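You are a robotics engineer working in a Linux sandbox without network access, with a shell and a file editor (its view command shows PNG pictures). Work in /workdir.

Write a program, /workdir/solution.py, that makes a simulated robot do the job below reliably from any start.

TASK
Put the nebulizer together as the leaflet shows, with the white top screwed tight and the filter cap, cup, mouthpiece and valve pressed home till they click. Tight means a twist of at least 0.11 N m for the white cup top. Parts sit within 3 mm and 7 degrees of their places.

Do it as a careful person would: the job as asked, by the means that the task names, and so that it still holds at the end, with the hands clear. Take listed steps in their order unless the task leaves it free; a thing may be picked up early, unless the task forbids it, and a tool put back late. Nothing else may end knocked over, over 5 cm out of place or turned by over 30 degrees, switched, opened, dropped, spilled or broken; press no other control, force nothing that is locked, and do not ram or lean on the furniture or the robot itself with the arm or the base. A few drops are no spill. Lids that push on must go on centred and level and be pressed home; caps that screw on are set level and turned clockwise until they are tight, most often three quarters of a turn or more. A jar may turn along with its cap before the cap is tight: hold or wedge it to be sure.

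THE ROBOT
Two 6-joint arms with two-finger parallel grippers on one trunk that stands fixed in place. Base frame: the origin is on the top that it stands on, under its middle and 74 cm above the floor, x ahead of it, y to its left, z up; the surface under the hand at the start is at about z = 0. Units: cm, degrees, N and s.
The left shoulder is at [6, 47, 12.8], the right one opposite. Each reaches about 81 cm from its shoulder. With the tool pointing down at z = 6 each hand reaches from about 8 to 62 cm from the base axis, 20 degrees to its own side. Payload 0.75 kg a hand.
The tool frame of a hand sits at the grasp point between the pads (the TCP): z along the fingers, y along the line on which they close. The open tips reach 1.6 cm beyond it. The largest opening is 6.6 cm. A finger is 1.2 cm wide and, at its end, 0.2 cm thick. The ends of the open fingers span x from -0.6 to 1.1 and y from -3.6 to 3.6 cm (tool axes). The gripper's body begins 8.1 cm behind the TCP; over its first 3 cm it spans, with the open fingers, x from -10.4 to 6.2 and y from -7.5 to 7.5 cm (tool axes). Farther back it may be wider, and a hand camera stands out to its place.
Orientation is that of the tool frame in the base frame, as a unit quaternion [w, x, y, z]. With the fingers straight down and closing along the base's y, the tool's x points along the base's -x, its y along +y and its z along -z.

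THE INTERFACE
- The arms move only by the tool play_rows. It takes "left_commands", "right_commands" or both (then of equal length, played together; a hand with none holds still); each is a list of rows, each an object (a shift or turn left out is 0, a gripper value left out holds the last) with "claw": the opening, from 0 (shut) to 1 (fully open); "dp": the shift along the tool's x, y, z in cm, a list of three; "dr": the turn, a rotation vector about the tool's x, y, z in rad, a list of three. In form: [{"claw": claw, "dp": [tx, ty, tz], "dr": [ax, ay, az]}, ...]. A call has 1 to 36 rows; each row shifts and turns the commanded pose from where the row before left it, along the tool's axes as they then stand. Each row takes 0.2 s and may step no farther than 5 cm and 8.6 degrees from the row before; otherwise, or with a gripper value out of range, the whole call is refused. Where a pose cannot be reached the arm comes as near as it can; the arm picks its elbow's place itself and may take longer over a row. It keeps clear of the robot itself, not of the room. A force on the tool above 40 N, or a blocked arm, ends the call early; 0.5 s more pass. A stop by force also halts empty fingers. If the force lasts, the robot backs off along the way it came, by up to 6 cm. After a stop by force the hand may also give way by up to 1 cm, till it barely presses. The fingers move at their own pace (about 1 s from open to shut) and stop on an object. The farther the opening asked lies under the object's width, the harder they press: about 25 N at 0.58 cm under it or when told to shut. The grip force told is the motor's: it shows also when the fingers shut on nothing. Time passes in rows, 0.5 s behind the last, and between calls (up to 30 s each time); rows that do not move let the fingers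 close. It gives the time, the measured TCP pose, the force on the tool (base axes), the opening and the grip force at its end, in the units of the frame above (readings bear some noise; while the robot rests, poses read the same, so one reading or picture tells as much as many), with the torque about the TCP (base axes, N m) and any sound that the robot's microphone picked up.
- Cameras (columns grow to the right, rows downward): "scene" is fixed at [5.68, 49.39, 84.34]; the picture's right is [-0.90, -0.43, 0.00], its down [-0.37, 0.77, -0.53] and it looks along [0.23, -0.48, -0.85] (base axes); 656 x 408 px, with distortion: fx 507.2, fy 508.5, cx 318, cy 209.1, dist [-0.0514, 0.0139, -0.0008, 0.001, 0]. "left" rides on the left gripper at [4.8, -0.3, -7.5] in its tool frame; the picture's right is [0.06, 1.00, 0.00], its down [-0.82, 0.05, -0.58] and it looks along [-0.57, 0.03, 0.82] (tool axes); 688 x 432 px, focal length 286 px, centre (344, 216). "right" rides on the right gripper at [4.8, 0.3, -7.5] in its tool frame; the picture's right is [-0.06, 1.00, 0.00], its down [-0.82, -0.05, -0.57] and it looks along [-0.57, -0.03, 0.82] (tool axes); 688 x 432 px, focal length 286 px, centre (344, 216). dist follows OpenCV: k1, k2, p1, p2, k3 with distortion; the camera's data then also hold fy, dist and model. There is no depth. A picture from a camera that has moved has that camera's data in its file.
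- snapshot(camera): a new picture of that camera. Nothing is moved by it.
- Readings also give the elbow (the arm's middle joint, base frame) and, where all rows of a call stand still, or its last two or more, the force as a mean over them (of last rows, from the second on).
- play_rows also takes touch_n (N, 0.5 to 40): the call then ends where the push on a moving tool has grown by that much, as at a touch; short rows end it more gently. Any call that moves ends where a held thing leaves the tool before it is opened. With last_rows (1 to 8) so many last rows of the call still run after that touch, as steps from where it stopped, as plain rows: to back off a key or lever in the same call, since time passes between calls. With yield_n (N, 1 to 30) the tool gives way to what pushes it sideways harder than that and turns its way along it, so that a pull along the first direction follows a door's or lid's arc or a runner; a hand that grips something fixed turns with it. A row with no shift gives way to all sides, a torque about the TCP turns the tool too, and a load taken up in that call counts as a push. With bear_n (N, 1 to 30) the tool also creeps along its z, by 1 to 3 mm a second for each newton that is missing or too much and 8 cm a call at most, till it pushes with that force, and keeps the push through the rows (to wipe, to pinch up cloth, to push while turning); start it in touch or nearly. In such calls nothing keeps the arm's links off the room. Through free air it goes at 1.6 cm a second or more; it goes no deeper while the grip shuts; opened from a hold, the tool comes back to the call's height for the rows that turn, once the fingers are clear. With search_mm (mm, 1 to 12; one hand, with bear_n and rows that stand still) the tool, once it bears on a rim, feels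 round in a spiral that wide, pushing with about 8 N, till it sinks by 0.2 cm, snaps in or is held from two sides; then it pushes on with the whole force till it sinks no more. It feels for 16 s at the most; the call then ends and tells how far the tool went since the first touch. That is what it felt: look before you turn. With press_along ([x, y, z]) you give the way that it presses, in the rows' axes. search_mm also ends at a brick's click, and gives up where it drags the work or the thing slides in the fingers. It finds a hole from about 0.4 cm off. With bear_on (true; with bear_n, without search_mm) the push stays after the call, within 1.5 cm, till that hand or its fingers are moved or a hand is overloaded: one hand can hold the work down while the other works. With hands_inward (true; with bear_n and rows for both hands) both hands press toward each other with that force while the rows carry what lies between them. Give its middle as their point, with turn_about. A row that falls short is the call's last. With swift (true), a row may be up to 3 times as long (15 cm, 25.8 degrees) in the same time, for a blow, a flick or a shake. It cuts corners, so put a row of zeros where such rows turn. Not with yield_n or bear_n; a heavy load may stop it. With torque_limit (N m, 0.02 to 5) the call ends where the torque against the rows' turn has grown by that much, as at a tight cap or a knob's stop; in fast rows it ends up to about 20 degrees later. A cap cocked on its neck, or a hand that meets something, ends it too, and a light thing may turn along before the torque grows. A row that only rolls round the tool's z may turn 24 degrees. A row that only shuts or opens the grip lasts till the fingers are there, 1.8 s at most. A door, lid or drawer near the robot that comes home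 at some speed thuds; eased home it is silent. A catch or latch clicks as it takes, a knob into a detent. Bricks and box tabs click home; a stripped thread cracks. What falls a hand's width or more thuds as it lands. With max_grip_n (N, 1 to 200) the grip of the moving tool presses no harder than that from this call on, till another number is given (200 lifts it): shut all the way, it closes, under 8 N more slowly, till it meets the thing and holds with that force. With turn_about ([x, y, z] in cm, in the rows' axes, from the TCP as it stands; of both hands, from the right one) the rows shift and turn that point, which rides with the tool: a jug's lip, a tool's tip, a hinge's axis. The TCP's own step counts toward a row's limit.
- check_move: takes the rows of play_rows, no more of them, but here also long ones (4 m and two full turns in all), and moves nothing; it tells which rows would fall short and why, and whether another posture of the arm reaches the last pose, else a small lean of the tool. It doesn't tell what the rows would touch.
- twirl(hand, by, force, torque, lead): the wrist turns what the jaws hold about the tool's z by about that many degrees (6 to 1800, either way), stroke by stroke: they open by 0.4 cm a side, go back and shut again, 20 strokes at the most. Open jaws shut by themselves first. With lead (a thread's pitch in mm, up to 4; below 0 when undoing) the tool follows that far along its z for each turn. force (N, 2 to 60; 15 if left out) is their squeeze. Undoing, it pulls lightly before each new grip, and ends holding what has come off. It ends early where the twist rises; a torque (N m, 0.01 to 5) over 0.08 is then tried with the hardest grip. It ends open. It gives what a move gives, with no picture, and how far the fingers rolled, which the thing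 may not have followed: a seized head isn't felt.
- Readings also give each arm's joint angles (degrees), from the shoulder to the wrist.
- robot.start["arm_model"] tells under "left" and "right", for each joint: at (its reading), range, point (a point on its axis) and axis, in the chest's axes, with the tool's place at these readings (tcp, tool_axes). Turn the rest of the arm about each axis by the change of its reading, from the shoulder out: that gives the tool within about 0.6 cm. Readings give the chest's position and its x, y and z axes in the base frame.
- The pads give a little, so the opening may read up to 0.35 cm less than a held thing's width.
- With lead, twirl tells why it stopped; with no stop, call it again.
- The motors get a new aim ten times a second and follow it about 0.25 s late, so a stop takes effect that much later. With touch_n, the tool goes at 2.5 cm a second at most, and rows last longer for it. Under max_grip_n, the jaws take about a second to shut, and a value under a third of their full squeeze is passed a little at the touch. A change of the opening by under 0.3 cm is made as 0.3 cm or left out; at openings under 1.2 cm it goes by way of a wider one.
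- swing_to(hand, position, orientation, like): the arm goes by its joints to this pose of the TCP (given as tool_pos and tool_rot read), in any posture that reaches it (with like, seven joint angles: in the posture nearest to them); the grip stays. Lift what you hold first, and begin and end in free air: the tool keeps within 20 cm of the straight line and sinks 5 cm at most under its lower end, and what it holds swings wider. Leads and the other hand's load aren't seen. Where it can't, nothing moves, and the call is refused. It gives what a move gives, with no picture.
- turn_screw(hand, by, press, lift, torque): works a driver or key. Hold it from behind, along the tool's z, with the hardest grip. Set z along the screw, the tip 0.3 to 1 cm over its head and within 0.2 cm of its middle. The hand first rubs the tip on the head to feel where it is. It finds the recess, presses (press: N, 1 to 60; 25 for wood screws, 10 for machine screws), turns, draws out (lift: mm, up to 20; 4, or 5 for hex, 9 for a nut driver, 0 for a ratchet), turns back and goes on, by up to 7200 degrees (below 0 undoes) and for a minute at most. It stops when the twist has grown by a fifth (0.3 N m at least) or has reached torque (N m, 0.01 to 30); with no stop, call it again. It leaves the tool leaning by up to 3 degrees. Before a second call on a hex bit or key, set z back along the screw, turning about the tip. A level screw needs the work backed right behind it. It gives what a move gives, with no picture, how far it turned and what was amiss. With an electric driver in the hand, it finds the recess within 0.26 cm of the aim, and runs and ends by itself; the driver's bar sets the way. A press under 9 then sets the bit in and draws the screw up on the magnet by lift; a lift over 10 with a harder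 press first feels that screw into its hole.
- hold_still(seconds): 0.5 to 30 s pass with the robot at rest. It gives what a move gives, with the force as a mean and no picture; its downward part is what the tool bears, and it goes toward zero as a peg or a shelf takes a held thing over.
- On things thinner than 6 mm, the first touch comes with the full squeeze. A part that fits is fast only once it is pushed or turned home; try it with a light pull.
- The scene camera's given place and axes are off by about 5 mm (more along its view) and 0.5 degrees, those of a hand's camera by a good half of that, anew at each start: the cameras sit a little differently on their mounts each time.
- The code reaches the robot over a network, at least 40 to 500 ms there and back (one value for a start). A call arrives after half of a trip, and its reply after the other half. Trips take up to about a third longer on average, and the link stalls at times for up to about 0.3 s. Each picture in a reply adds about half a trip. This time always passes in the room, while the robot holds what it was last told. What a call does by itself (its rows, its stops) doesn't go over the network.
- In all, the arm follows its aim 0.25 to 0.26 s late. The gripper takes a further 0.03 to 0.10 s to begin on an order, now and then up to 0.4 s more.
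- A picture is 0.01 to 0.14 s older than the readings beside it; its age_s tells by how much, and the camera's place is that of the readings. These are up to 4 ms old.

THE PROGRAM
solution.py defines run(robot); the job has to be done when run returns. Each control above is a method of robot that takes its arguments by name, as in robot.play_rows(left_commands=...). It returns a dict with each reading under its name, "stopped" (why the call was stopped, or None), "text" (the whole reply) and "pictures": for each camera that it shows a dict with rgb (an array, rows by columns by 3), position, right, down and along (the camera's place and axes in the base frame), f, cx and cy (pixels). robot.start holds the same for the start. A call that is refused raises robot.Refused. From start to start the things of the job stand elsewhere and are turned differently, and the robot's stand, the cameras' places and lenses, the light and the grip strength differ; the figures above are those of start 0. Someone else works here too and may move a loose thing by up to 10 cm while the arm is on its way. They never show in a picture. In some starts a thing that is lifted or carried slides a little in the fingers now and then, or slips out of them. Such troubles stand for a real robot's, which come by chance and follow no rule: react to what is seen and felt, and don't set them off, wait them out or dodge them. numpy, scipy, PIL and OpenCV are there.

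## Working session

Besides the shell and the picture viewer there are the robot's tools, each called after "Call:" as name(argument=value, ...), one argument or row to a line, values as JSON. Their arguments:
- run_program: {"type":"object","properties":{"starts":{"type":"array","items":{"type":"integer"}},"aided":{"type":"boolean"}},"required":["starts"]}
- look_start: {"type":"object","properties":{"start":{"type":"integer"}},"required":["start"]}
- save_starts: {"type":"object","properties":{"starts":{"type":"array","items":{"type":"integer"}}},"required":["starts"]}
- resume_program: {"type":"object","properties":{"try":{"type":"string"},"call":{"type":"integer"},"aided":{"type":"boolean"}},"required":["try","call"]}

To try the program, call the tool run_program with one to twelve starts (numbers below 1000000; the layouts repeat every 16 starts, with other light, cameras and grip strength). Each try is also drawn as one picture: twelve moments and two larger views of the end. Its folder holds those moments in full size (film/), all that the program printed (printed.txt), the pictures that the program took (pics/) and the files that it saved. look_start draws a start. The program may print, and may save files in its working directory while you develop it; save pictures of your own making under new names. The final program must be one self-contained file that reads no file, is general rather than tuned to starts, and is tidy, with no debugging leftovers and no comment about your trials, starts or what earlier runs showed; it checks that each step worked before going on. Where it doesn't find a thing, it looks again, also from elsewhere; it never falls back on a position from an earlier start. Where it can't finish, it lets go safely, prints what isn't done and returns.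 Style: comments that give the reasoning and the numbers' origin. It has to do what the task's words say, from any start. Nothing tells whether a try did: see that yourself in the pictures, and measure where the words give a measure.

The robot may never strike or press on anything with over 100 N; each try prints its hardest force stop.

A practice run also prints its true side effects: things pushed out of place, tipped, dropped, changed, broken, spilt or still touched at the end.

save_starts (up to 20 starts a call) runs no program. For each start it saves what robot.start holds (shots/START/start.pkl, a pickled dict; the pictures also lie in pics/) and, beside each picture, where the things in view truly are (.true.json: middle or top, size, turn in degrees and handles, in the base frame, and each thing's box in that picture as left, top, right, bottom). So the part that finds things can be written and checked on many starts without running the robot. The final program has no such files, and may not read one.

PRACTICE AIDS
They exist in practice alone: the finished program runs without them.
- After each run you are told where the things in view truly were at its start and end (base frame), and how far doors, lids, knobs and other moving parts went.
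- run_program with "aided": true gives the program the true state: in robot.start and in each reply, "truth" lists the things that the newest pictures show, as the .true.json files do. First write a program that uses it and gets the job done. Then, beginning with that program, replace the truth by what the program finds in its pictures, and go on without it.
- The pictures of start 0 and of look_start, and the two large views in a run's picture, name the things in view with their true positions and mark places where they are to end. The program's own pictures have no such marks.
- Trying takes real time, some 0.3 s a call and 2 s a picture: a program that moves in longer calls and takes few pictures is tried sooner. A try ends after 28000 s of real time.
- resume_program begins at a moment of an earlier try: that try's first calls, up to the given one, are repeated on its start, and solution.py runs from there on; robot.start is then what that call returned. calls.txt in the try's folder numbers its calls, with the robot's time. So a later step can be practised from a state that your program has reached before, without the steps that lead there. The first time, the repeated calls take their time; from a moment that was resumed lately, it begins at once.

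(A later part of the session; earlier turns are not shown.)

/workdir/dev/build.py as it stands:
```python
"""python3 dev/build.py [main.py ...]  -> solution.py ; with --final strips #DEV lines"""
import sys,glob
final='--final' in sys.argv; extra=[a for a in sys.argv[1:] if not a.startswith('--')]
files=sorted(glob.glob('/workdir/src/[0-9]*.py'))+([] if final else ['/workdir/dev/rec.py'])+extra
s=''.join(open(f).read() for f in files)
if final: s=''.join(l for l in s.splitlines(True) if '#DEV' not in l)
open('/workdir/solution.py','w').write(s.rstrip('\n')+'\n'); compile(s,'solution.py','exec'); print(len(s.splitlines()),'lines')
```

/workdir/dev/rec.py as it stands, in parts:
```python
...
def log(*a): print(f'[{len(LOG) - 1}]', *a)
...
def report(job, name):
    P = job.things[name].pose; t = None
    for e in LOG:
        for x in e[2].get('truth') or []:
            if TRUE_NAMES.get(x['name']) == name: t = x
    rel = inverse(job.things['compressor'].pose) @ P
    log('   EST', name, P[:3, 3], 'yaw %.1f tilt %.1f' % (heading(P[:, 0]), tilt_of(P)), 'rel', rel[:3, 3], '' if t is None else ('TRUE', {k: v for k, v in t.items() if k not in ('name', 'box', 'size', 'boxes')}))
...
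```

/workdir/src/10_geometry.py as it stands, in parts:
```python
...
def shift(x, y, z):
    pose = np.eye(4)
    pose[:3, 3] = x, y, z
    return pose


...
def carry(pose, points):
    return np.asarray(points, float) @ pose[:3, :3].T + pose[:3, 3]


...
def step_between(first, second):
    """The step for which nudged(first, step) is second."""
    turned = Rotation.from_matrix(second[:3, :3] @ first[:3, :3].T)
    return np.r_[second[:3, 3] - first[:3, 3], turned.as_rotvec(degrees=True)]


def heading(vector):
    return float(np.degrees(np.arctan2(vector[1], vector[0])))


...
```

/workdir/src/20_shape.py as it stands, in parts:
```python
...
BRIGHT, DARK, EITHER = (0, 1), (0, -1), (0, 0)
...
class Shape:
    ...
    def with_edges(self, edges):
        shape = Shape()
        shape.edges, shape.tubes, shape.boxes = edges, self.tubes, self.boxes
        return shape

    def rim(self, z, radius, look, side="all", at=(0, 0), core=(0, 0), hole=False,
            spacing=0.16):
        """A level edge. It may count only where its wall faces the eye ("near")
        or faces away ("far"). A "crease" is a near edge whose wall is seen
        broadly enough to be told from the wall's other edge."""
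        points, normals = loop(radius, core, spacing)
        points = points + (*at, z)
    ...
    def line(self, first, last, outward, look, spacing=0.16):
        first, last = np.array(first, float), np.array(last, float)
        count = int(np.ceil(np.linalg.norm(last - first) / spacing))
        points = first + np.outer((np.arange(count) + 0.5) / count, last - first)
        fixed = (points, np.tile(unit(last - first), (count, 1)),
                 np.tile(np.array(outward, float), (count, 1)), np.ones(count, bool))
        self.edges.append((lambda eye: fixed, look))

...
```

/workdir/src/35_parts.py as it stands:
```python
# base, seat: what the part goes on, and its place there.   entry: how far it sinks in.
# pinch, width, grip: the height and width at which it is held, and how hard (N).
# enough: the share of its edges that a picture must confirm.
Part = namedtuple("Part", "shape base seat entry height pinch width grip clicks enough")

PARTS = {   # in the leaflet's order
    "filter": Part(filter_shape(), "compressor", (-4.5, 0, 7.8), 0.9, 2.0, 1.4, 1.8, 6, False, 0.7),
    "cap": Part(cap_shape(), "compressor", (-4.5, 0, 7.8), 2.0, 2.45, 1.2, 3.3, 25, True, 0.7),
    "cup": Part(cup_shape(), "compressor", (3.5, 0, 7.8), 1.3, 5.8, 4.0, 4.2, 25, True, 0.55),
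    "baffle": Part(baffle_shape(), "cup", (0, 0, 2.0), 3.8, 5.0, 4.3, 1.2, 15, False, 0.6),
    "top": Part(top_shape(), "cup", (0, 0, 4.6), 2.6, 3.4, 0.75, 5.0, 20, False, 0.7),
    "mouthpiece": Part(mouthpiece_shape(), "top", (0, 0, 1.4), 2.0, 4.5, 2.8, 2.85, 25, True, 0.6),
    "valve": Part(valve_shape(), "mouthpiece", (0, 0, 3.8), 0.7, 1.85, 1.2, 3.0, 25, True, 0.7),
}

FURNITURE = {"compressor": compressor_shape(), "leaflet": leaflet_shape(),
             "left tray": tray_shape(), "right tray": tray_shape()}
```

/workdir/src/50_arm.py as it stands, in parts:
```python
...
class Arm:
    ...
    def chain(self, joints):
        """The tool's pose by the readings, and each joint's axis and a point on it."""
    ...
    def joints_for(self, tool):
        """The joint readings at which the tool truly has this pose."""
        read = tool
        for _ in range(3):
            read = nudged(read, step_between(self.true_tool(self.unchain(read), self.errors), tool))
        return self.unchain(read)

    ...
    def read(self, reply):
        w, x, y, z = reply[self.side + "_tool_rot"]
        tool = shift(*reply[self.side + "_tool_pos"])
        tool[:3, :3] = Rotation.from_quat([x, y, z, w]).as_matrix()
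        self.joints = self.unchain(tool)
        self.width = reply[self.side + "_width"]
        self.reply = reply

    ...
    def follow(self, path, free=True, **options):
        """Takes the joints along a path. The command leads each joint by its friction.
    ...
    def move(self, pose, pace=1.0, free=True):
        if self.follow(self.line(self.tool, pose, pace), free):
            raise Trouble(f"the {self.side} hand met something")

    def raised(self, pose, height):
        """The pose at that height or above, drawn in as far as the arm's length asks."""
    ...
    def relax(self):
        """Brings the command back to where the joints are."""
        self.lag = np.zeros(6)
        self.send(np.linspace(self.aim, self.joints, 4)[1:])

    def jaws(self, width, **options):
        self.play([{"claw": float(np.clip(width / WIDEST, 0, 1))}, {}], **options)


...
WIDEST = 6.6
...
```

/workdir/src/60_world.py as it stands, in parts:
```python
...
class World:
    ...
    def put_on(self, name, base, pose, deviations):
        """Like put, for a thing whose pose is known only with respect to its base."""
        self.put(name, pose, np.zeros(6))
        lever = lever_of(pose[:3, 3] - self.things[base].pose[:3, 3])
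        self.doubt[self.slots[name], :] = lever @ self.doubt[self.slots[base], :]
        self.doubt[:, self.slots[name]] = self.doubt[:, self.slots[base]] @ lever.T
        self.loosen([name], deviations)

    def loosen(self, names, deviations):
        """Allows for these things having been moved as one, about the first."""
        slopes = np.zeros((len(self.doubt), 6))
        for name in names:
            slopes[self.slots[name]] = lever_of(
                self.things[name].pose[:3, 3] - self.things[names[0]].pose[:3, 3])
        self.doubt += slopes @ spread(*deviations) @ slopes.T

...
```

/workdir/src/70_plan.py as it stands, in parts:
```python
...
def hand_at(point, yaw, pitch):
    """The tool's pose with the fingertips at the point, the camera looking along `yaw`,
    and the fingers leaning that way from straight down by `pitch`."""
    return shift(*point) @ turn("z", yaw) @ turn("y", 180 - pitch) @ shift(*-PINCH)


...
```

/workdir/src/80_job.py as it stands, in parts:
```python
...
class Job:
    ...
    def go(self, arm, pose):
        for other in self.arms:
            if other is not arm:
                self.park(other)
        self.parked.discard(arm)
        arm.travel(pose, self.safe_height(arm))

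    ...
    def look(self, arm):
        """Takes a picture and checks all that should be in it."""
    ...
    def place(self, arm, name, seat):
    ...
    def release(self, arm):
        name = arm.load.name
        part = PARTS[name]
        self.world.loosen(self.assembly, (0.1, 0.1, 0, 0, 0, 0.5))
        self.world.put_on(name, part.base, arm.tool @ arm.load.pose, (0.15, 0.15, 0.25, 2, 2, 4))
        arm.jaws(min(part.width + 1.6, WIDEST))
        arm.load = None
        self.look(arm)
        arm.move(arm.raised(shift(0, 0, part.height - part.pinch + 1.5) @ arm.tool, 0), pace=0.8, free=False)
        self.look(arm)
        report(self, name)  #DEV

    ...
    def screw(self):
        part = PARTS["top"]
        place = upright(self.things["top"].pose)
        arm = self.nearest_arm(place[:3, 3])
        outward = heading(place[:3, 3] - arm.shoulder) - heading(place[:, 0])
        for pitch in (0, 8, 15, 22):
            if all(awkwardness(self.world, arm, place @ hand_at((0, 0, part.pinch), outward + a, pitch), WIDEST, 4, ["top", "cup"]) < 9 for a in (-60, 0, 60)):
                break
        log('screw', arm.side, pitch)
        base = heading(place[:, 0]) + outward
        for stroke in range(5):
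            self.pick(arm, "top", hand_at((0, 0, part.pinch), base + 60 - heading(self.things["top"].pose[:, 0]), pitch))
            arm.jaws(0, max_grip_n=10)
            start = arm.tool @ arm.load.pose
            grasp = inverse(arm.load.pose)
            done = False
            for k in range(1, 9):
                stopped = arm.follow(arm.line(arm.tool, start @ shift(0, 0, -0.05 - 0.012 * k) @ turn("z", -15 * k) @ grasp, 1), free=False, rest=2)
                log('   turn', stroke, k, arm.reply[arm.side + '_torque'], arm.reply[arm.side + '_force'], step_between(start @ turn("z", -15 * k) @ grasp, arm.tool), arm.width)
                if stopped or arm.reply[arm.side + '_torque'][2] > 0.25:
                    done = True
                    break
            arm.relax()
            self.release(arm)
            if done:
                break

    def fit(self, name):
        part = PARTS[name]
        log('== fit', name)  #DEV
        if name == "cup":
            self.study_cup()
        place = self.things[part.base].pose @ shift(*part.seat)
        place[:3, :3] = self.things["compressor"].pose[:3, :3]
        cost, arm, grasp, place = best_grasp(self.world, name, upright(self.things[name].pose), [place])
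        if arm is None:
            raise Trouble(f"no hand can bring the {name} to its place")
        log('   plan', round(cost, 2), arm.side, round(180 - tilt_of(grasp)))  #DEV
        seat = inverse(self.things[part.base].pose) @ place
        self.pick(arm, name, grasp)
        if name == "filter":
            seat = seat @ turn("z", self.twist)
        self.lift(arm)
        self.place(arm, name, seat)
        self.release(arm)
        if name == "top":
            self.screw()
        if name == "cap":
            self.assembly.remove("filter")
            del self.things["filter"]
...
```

View /tmp/a.png

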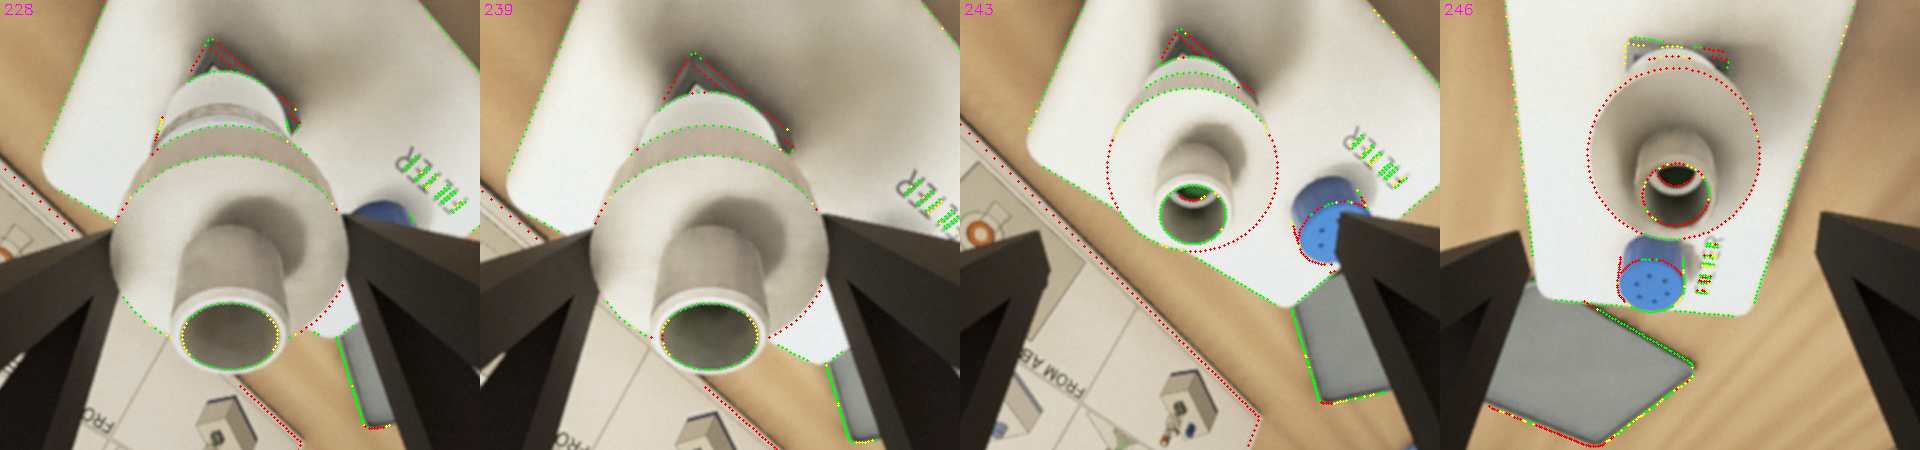

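```bash
cd /workdir && python3 - <<'E'
import re
p='src/20_shape.py'; s=open(p).read()
s=s.replace('''        shape.edges, shape.tubes, shape.boxes = edges, self.tubes, self.boxes
        return shape
''','''        shape.edges, shape.tubes, shape.boxes = edges, self.tubes, self.boxes
        return shape

    def on_white(self):
        """Before the white compressor, a white part may be the darker or the brighter."""
        shape = copy.copy(self)
        shape.edges = [(edge, EITHER if look == BRIGHT else look) for edge, look in self.edges]
        return shape
''')
open(p,'w').write(s)
p='src/35_parts.py'; s=open(p).read()
s=s.replace('"cup", (0, 0, 4.6), 2.6,','"cup", (0, 0, 5.3), 1.9,')
open(p,'w').write(s)
p='src/80_job.py'; s=open(p).read()
s=s.replace('''        self.world.loosen(self.assembly, (0.1, 0.1, 0, 0, 0, 0.5))
        self.world.put_on(name, part.base, arm.tool''','''        self.world.loosen(self.assembly, (0.1, 0.1, 0, 0, 0, 0.5))
        self.world.shapes[name] = part.shape.on_white()
        self.world.put_on(name, part.base, arm.tool''')
a=s.index("        base = heading(place[:, 0]) + outward"); b=s.index("    def fit(self, name)")
s=s[:a]+'''        base = heading(place[:, 0]) + outward

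        def at(angle, height=0.0):
            return hand_at(carry(self.things["top"].pose, (0, 0, part.pinch + height)), base + angle, pitch)
        self.go(arm, arm.raised(at(60, 5), 0))
        arm.jaws(WIDEST)
        for height in (3, 0.6):
            self.look(arm)
            arm.move(at(60, height), pace=0.8)
        for stroke in range(8):
            self.look(arm)
            arm.move(at(60), pace=0.8)
            self.look(arm)
            log('   miss', step_between(at(60), arm.tool))
            report(self, 'top'); report(self, 'compressor')
            arm.jaws(0, max_grip_n=12)
            done = False
            for k in range(1, 9):
                stopped = arm.follow(arm.line(arm.tool, at(60 - 15 * k, -0.05 - 0.012 * k), 1), free=False, rest=2)
                tq = np.array(arm.reply[arm.side + '_torque'])
                t6 = tq @ arm.chain(arm.joints)[0][:3, 2]
                log('   turn', stroke, k, 't6 %.3f' % t6, 'lag', arm.aim - arm.joints, tq, arm.reply[arm.side + '_force'], step_between(at(60 - 15 * k), arm.tool), arm.width)
                if stopped or abs(t6) > 0.25:
                    done = True
                    break
            self.world.loosen(["top"], (0.03, 0.03, 0.2, 1, 1, 0))
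            self.world.loosen(self.assembly + ["top"], (0.2, 0.2, 0, 0, 0, 2))
            self.look(arm)
            arm.relax()
            arm.jaws(WIDEST)
            self.look(arm)
            report(self, 'top'); report(self, 'compressor')
            if done:
                break
            arm.follow([arm.joints_for(at(a, 0.6)) for a in np.arange(60 - 15 * k, 61, 5)])
        arm.move(arm.raised(shift(0, 0, 4.5) @ arm.tool, 0), pace=0.8, free=False)
        self.look(arm)
        report(self, 'top')

'''+s[b:]
open(p,'w').write(s)
E
python3 dev/build.py
```

```text
1387 lines
```

Call:
run_program(
  starts=[3,11,5,6],
  aided=true,
)

```text
start 3: the program ran to its end; ended at 186 s after 110 calls; force stops 0; side effects: none; picture: runs/008_start3/film.png
truly, at the start (base frame, cm): nebulizer compressor middle [34.4, 2.5, 4.6], turned -73.0 degrees; air filter middle [31.0, 30.8, 1.4], turned -107.0 degrees; green baffle middle [28.8, -14.0, 2.9], turned -90.0 degrees; blue filter cap middle [28.9, 24.1, 1.6], turned -107.0 degrees; nebulizer cup middle [36.6, 25.4, 3.3], turned -107.0 degrees; white cup top middle [36.3, -14.3, 2.1], turned -90.0 degrees; clear mouthpiece middle [35.4, -22.0, 2.7], turned -90.0 degrees; orange valve middle [28.2, -21.5, 1.3], turned -90.0 degrees; gray peg tray middle [32.9, -18.0, 1.0], turned -90.0 degrees; small gray tray middle [33.3, 26.4, 0.6], turned -107.0 degrees; nebulizer leaflet middle [58.4, 9.2, 13.3], turned -94.0 degrees
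truly, at the end (base frame, cm): nebulizer compressor middle [34.4, 2.5, 4.6], turned -73.0 degrees; green baffle middle [28.8, -14.0, 2.9], turned -90.0 degrees; blue filter cap middle [33.0, 6.8, 9.0], turned -178.0 degrees; nebulizer cup middle [33.7, 25.8, 3.3], turned -106.0 degrees; white cup top middle [36.3, -14.3, 2.1], turned -90.0 degrees; clear mouthpiece middle [35.4, -22.0, 2.7], turned -90.0 degrees; orange valve middle [28.2, -21.5, 1.3], turned -90.0 degrees; small gray tray middle [33.3, 26.4, 0.6], turned -107.0 degrees; nebulizer leaflet middle [58.4, 9.2, 13.3], turned -94.0 degrees; blue pajama top middle [33.7, 56.9, 3.0], its own corners (two of the hem, then the upper outer ends) [[36.2, 57.9, 1.2], [33.9, 58.7, 0.1], [27.5, 65.5, 0.1], [36.7, 47.0, 1.6]], the middle of its top edge [28.6, 54.9, 0.2], 22% lying open; gray peg tray middle [32.9, -18.0, 1.0], turned -90.0 degrees
    track 0.8 [-0.    0.   -0.   -0.11 -0.23 -0.  ] w 3.12 22.3
[84]    look left right=1.00/0 compr=0.91/0 top=1.00/0 mouth=0.85/0 valve=0.83/0 cap=0.95/0
[86]    look left right=1.00/0 compr=0.89/0 baffl=0.86/0 top=0.99/0 mouth=0.87/0 valve=0.93/0 cap=0.90/0
[86]    EST cap [32.8   7.28  7.84] yaw -72.9 tilt 0.7 rel [-4.51 -0.05  7.84] ('TRUE', {'centre': [33.0, 6.8, 9.2], 'yaw': -178.0, 'tilt': 0, 'foot_top_z': [7.9, 10.4]})
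[86] press cap left 0 0.3894293822522446
[88]    look left right=0.93/0 compr=0.99/0 left =1.00/0 cap=0.89/0
[91]    look left right=0.89/0 compr=1.00/0 left =1.00/0 cap=0.84/0
[91]    miss [ 0.02  0.    0.23 -0.26 -0.02  0.  ]
[93]    look left right=0.89/0 compr=1.00/0 left =0.97/0 cap=0.82/0
[93]    miss [ 0.08 -0.1   0.44 -0.37 -0.08  0.01]
[95]    push [-0.    0.12  0.09  0.05 -0.27  0.13] [0.26, 0.5, 6.72] 1.32
[96]    push [-0.01  0.13  0.08  0.05 -0.26  0.14] [-1.71, 2.93, 9.5] 1.32
[97]    push [-0.01  0.14  0.08  0.05 -0.27  0.14] [4.64, -5.9, 16.2] 1.32
     # 98 play_rows ['heard: snap']
[98]    push [ 0.03  0.13 -0.03 -0.1  -0.34  0.14] [6.88, -8.86, 22.53] 1.32
[99]    look left right=0.90/0 compr=1.00/0 left =1.00/0 cap=0.83/1
[103]    look left right=0.92/0 compr=0.93/0 left =1.00/0 cap=0.91/0
[103]    EST cap [32.84  7.25  7.69] yaw -73.0 tilt 0.1 rel [-4.47 -0.01  7.69] ('TRUE', {'centre': [33.0, 6.8, 9.0], 'yaw': -178.0, 'tilt': 0, 'foot_top_z': [7.8, 10.3]})
[103] == fit cup
[105]    look left left =0.96/0 cup=0.06/0
[105]    spin 0.09627659574468087 75.27426593697277
[105]    EST cup [36.4  25.9   0.44] yaw 75.3 tilt 0.0 rel [-21.23   8.9    0.43] ('TRUE', {'centre': [33.7, 25.8, 3.3], 'yaw': -106.0, 'tilt': 0, 'foot_top_z': [0.4, 6.2]})
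[107]    look left left =0.99/0 cup=0.18/1
[107]    spin 0.24390243902439024 72.2742659783897
[107]    EST cup [36.4  25.9   0.44] yaw 162.3 tilt 0.0 rel [-21.23   8.9    0.43] ('TRUE', {'centre': [33.7, 25.8, 3.3], 'yaw': -106.0, 'tilt': 0, 'foot_top_z': [0.4, 6.2]})
[107]    plan 0.82 left 10
[110]    look left left =1.00/0 cup=0.04/0
Traceback (most recent call last):
  File "solution.py", line 1384, in run
    try: main(Rec(robot))
         ~~~~^^^^^^^^^^^^
  File "solution.py", line 1346, in run
    job.fit(name)
    ~~~~~~~^^^^^^
  File "solution.py", line 1322, in fit
    self.pick(arm, name, grasp)
    ~~~~~~~~~^^^^^^^^^^^^^^^^^^
  File "solution.py", line 1167, in pick
    raise Trouble(f"the {name} is not where it was")
<run_path>.Trouble: the cup is not where it was

start 11: the program ran to its end; ended at 600 s after 378 calls; force stops 0; side effects: nb mouthpiece is still touched; picture: runs/008_start11/film.png
truly, at the start (base frame, cm): nebulizer compressor middle [27.5, 3.4, 4.6], turned -18.0 degrees; air filter middle [23.4, 32.2, 1.4], turned -101.0 degrees; green baffle middle [22.0, -18.3, 2.9], turned -82.0 degrees; blue filter cap middle [22.1, 25.3, 1.6], turned -101.0 degrees; nebulizer cup middle [29.6, 27.4, 3.3], turned -101.0 degrees; white cup top middle [29.5, -17.5, 2.1], turned -82.0 degrees; clear mouthpiece middle [29.6, -25.3, 2.7], turned -82.0 degrees; orange valve middle [22.4, -25.8, 1.3], turned -82.0 degrees; gray peg tray middle [26.5, -21.7, 1.0], turned -82.0 degrees; nebulizer leaflet middle [53.2, -3.7, 13.3], turned -89.0 degrees; small gray tray middle [26.2, 28.1, 0.6], turned -101.0 degrees
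truly, at the end (base frame, cm): nebulizer compressor middle [27.9, 4.0, 4.6], turned -29.0 degrees; green baffle middle [30.9, 2.3, 12.3], turned -63.0 degrees; blue filter cap middle [24.0, 6.2, 9.0], turned 167.0 degrees; nebulizer cup middle [31.0, 2.3, 10.7], turned -122.0 degrees; white cup top middle [31.0, 2.3, 14.2], turned 137.0 degrees; clear mouthpiece middle [29.7, -25.2, 2.6], turned -82.0 degrees; orange valve middle [22.6, -25.8, 1.3], turned -82.0 degrees; gray peg tray middle [26.7, -21.6, 1.0], turned -82.0 degrees; blue pajama top middle [28.7, 56.9, 3.0], its own corners (two of the hem, then the upper outer ends) [[31.2, 57.9, 1.2], [28.9, 58.7, 0.1], [22.5, 65.5, 0.1], [31.7, 47.0, 1.6]], the middle of its top edge [23.7, 54.9, 0.2], 22% lying open; small gray tray middle [26.2, 28.1, 0.6], turned -101.0 degrees; nebulizer leaflet middle [53.2, -3.7, 13.3], turned -89.0 degrees
4.8, -7.2, 9.8] [ 0.01  0.12  0.01  0.26 -0.08  0.11] 4.76
[360]    turn 6 4 t6 -0.043 lag [ 0.09  0.86  0.45  0.3  -0.62 -0.44] [0.43 0.11 0.02] [3.6, -4.6, 7.2] [-0.01  0.1   0.03  0.23 -0.04  0.23] 4.76
[361]    turn 6 5 t6 -0.048 lag [ 0.07  0.83  0.46  0.34 -0.52 -0.43] [0.5  0.17 0.02] [5.4, -7.4, 11.8] [ 0.    0.07 -0.02  0.21 -0.1   0.2 ] 4.76
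[362]    turn 6 6 t6 -0.134 lag [ 0.1   0.6   0.54  0.29 -0.62 -0.58] [ 0.15 -0.07  0.13] [1.3, -2.1, 2.9] [ 0.01  0.08 -0.02  0.23 -0.04  0.38] 4.76
[363]    turn 6 7 t6 -0.241 lag [ 0.17  0.2   0.17  0.01 -0.26 -1.2 ] [0.32 0.16 0.22] [4.8, -8.8, 5.2] [-0.03  0.07 -0.03 -0.1   0.11  1.07] 4.76
[364]    turn 6 8 t6 -0.506 lag [ 0.07  0.68  0.21  0.13 -0.14 -1.98] [0.25 0.19 0.49] [4.4, -7.4, 6.0] [ 0.05  0.05 -0.05 -0.01 -0.32  1.75] 4.76
[365]    look left right=0.99/0 compr=0.56/36 mouth=0.78/0 valve=1.00/0 cap=0.88/3 top=0.69/2
[368]    look left right=1.00/0 compr=0.92/1 mouth=0.86/0 valve=1.00/0 cap=0.85/0 top=0.67/2
[368]    EST top [31.03  2.65 12.53] yaw -38.2 tilt 0.6 rel [ 3.55 -0.01 12.53] ('TRUE', {'centre': [31.0, 2.3, 14.2], 'yaw': 137.0, 'tilt': 0, 'foot_top_z': [12.5, 15.9]})
[368]    EST compressor [27.92  4.33  0.01] yaw -28.3 tilt 0.1 rel [0. 0. 0.] ('TRUE', {'centre': [27.9, 4.0, 4.6], 'yaw': -29.0, 'tilt': 0, 'foot_top_z': [0.0, 9.1]})
[370]    look left right=0.98/0 compr=0.99/1 mouth=0.93/0 valve=1.00/0 cap=0.89/1 top=0.79/3
[370]    EST top [30.99  2.66 12.46] yaw -38.3 tilt 0.2 rel [ 3.51 -0.01 12.46] ('TRUE', {'centre': [31.0, 2.3, 14.2], 'yaw': 137.0, 'tilt': 0, 'foot_top_z': [12.5, 15.9]})
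[370] == fit mouthpiece
[370]    plan 2.06 right 20
[374]    look right right=0.98/0 compr=0.89/0 mouth=0.77/1 valve=1.00/0 cup=0.77/1 top=0.76/0
[375]    miss [ 0.03 -0.02  0.09  0.29 -0.19 -0.02]
[376]    look right right=0.97/1 compr=0.91/0 mouth=0.76/1 valve=0.99/0 cap=1.00/0 cup=0.81/1 top=0.75/0
[377]    miss [ 0.02  0.2   0.37  0.76 -0.27 -0.2 ]
[378]    look right right=0.98/13 compr=0.94/1 mouth=0.27/1 valve=0.90/16 cap=1.00/1 cup=0.87/2
Traceback (most recent call last):
  File "solution.py", line 1384, in run
    try: main(Rec(robot))
         ~~~~^^^^^^^^^^^^
  File "solution.py", line 1346, in run
    job.fit(name)
    ~~~~~~~^^^^^^
  File "solution.py", line 1322, in fit
    self.pick(arm, name, grasp)
    ~~~~~~~~~^^^^^^^^^^^^^^^^^^
  File "solution.py", line 1167, in pick
    raise Trouble(f"the {name} is not where it was")
<run_path>.Trouble: the mouthpiece is not where it was

start 5: the program ran to its end; ended at 23 s after 7 calls; force stops 0; side effects: none; picture: runs/008_start5/film.png
truly, at the start (base frame, cm): nebulizer compressor middle [22.7, -2.4, 4.6], turned 50.0 degrees; air filter middle [24.3, 23.9, 1.4], turned -82.0 degrees; green baffle middle [24.6, -22.0, 2.9], turned -88.0 degrees; blue filter cap middle [25.3, 17.0, 1.6], turned -82.0 degrees; nebulizer cup middle [31.7, 21.4, 3.3], turned -82.0 degrees; white cup top middle [32.1, -22.0, 2.1], turned -88.0 degrees; clear mouthpiece middle [31.5, -29.8, 2.7], turned -88.0 degrees; orange valve middle [24.2, -29.5, 1.3], turned -88.0 degrees; gray peg tray middle [28.8, -25.9, 1.0], turned -88.0 degrees; nebulizer leaflet middle [52.1, -11.9, 13.3], turned -95.0 degrees; small gray tray middle [28.3, 21.0, 0.6], turned -82.0 degrees
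truly, at the end (base frame, cm): nebulizer compressor middle [22.7, -2.4, 4.6], turned 50.0 degrees; air filter middle [24.3, 23.9, 1.4], turned -82.0 degrees; green baffle middle [24.6, -22.0, 2.9], turned -88.0 degrees; blue filter cap middle [25.3, 17.0, 1.6], turned -82.0 degrees; nebulizer cup middle [31.7, 21.4, 3.3], turned -82.0 degrees; white cup top middle [32.1, -22.0, 2.1], turned -88.0 degrees; clear mouthpiece middle [31.5, -29.8, 2.7], turned -88.0 degrees; orange valve middle [24.2, -29.5, 1.3], turned -88.0 degrees; blue pajama top middle [28.7, 51.9, 3.0], its own corners (two of the hem, then the upper outer ends) [[31.2, 52.9, 1.2], [28.9, 53.7, 0.1], [22.5, 60.5, 0.1], [31.7, 42.0, 1.6]], the middle of its top edge [23.6, 49.9, 0.2], 22% lying open; gray peg tray middle [28.8, -25.9, 1.0], turned -88.0 degrees; nebulizer leaflet middle [52.1, -11.9, 13.3], turned -95.0 degrees; small gray tray middle [28.3, 21.0, 0.6], turned -82.0 degrees
[3]    look right 
[3]    search right tray 1.0 [ 30. -25.   0.]
[3]    search compressor 0.31 [51.2  5.8  0. ]
[3]    search leaflet 0.72 [52.8 -9.2  0. ]
[5]    look right right=1.00/4
[5]    search compressor 0.4 [27.2  3.4  0. ]
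[7]    look right right=1.00/2
[7]    search compressor 0.72 [22.4 -1.4  0. ]
Traceback (most recent call last):
  File "solution.py", line 1384, in run
    try: main(Rec(robot))
         ~~~~^^^^^^^^^^^^
  File "solution.py", line 1343, in run
    job.survey()
    ~~~~~~~~~~^^
  File "solution.py", line 1105, in survey
    self.go(arm, hand_at((x, side * y, 24), heading((x - 6, side * (y - 47))) + side * aside, -10))
    ~~~~~~~^^^^^^^^^^^^^^^^^^^^^^^^^^^^^^^^^^^^^^^^^^^^^^^^^^^^^^^^^^^^^^^^^^^^^^^^^^^^^^^^^^^^^^^^
  File "solution.py", line 1059, in go
    arm.travel(pose, self.safe_height(arm))
    ~~~~~~~~~~^^^^^^^^^^^^^^^^^^^^^^^^^^^^^
  File "solution.py", line 756, in travel
    for joints in self.line(here, there, 2.2)]
                  ~~~~~~~~~^^^^^^^^^^^^^^^^^^
  File "solution.py", line 730, in line
    raise Trouble(f"the {self.side} arm cannot reach far enough")
<run_path>.Trouble: the right arm cannot reach far enough

start 6: the program ran to its end; ended at 262 s after 120 calls; force stops 0; side effects: none; picture: runs/008_start6/film.png
truly, at the start (base frame, cm): nebulizer compressor middle [30.9, -5.4, 4.6], turned 162.0 degrees; air filter middle [26.8, 20.9, 1.4], turned -92.0 degrees; green baffle middle [24.2, -22.2, 2.9], turned -93.0 degrees; blue filter cap middle [26.5, 13.9, 1.6], turned -92.0 degrees; nebulizer cup middle [33.6, 17.1, 3.3], turned -92.0 degrees; white cup top middle [31.7, -22.9, 2.1], turned -93.0 degrees; clear mouthpiece middle [30.4, -30.5, 2.7], turned -93.0 degrees; orange valve middle [23.1, -29.7, 1.3], turned -93.0 degrees; gray peg tray middle [28.0, -26.4, 1.0], turned -93.0 degrees; small gray tray middle [30.2, 17.3, 0.6], turned -92.0 degrees; nebulizer leaflet middle [54.9, -10.8, 13.3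], turned -89.0 degrees
truly, at the end (base frame, cm): nebulizer compressor middle [30.7, -5.1, 4.6], turned 163.0 degrees; green baffle middle [24.2, -22.2, 2.9], turned -93.0 degrees; blue filter cap middle [35.0, -6.4, 9.0], turned -133.0 degrees; nebulizer cup middle [27.2, 18.6, 3.3], turned -95.0 degrees; white cup top middle [31.7, -22.9, 2.1], turned -93.0 degrees; clear mouthpiece middle [30.4, -30.5, 2.7], turned -93.0 degrees; orange valve middle [23.1, -29.7, 1.3], turned -93.0 degrees; small gray tray middle [30.1, 17.3, 0.6], turned -92.0 degrees; blue pajama top middle [28.7, 46.9, 3.0], its own corners (two of the hem, then the upper outer ends) [[31.2, 47.9, 1.2], [28.9, 48.7, 0.1], [22.5, 55.5, 0.1], [31.7, 37.0, 1.6]], the middle of its top edge [23.6, 44.9, 0.2], 22% lying open; gray peg tray middle [28.0, -26.4, 1.0], turned -93.0 degrees; nebulizer leaflet middle [54.9, -10.8, 13.3], turned -89.0 degrees
[-0.02  0.01 -0.01 -0.04 -0.3   0.02] w 3.12 23.1
[91]    look left right=0.90/0 baffl=0.98/0 compr=0.89/6 cap=0.78/1
[93]    look left right=0.86/0 baffl=0.93/0 valve=0.97/0 compr=0.96/0 cap=0.95/0
[93]    EST cap [35.03 -5.92  7.93] yaw -36.6 tilt 0.3 rel [-4.43 -0.03  7.92] ('TRUE', {'centre': [35.0, -6.4, 9.2], 'yaw': -133.0, 'tilt': 0, 'foot_top_z': [7.9, 10.4]})
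[93] press cap right 0 0.41187783562985963
[96]    look right left =1.00/0 compr=0.98/3 cup=0.73/0 cap=0.99/1
[99]    look right left =0.99/0 compr=0.97/1 cap=1.00/0
[99]    miss [ 0.01  0.05 -0.36 -0.5   0.03 -0.08]
[101]    look right left =0.99/0 compr=0.96/1 cap=0.96/0
[101]    miss [ 0.07  0.13  0.1  -0.19 -0.16 -0.09]
[103]    push [-0.03  0.02 -0.01  0.43  0.2  -0.18] [3.13, 4.94, 2.74] 1.29
[104]    push [-0.02  0.01 -0.01  0.43  0.2  -0.18] [7.74, 11.65, 8.45] 1.29
[105]    push [-0.03 -0.01 -0.02  0.67  0.09 -0.19] [4.57, 5.63, 9.43] 1.29
[106]    push [-0.04 -0.02 -0.02  0.6   0.18 -0.28] [2.21, 3.04, 9.76] 1.29
     # 107 play_rows ['heard: snap']
[107]    push [-0.06 -0.01 -0.1   0.6   0.18 -0.19] [7.86, 11.04, 15.63] 1.33
[108]    look right left =0.97/0 compr=0.96/1 cap=0.81/5
[112]    look right left =1.00/0 compr=0.98/0 cup=0.75/0 cap=1.00/1
[112]    EST cap [35.01 -6.06  7.71] yaw -36.6 tilt 0.4 rel [-4.48 -0.01  7.71] ('TRUE', {'centre': [35.0, -6.4, 9.0], 'yaw': -133.0, 'tilt': 0, 'foot_top_z': [7.8, 10.3]})
[112] == fit cup
[115]    look left left =0.98/1 cup=0.82/0
[115]    spin 0.42800245098039214 87.68588013883853
[115]    EST cup [33.51 17.53  0.39] yaw -3.2 tilt 0.0 rel [  3.61 -22.21   0.37] ('TRUE', {'centre': [33.6, 17.1, 3.3], 'yaw': -92.0, 'tilt': 0, 'foot_top_z': [0.4, 6.2]})
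[117]    look left left =1.00/2 cup=0.82/1
[117]    spin 0.28665587419056426 86.6792517138103
[117]    EST cup [33.51 17.53  0.38] yaw -3.5 tilt 0.0 rel [  3.61 -22.21   0.37] ('TRUE', {'centre': [33.6, 17.1, 3.3], 'yaw': -92.0, 'tilt': 0, 'foot_top_z': [0.4, 6.2]})
[117]    plan 0.78 left 10
[120]    look left left =1.00/1 compr=0.80/0 cup=0.08/0
Traceback (most recent call last):
  File "solution.py", line 1384, in run
    try: main(Rec(robot))
         ~~~~^^^^^^^^^^^^
  File "solution.py", line 1346, in run
    job.fit(name)
    ~~~~~~~^^^^^^
  File "solution.py", line 1322, in fit
    self.pick(arm, name, grasp)
    ~~~~~~~~~^^^^^^^^^^^^^^^^^^
  File "solution.py", line 1167, in pick
    raise Trouble(f"the {name} is not where it was")
<run_path>.Trouble: the cup is not where it was
```

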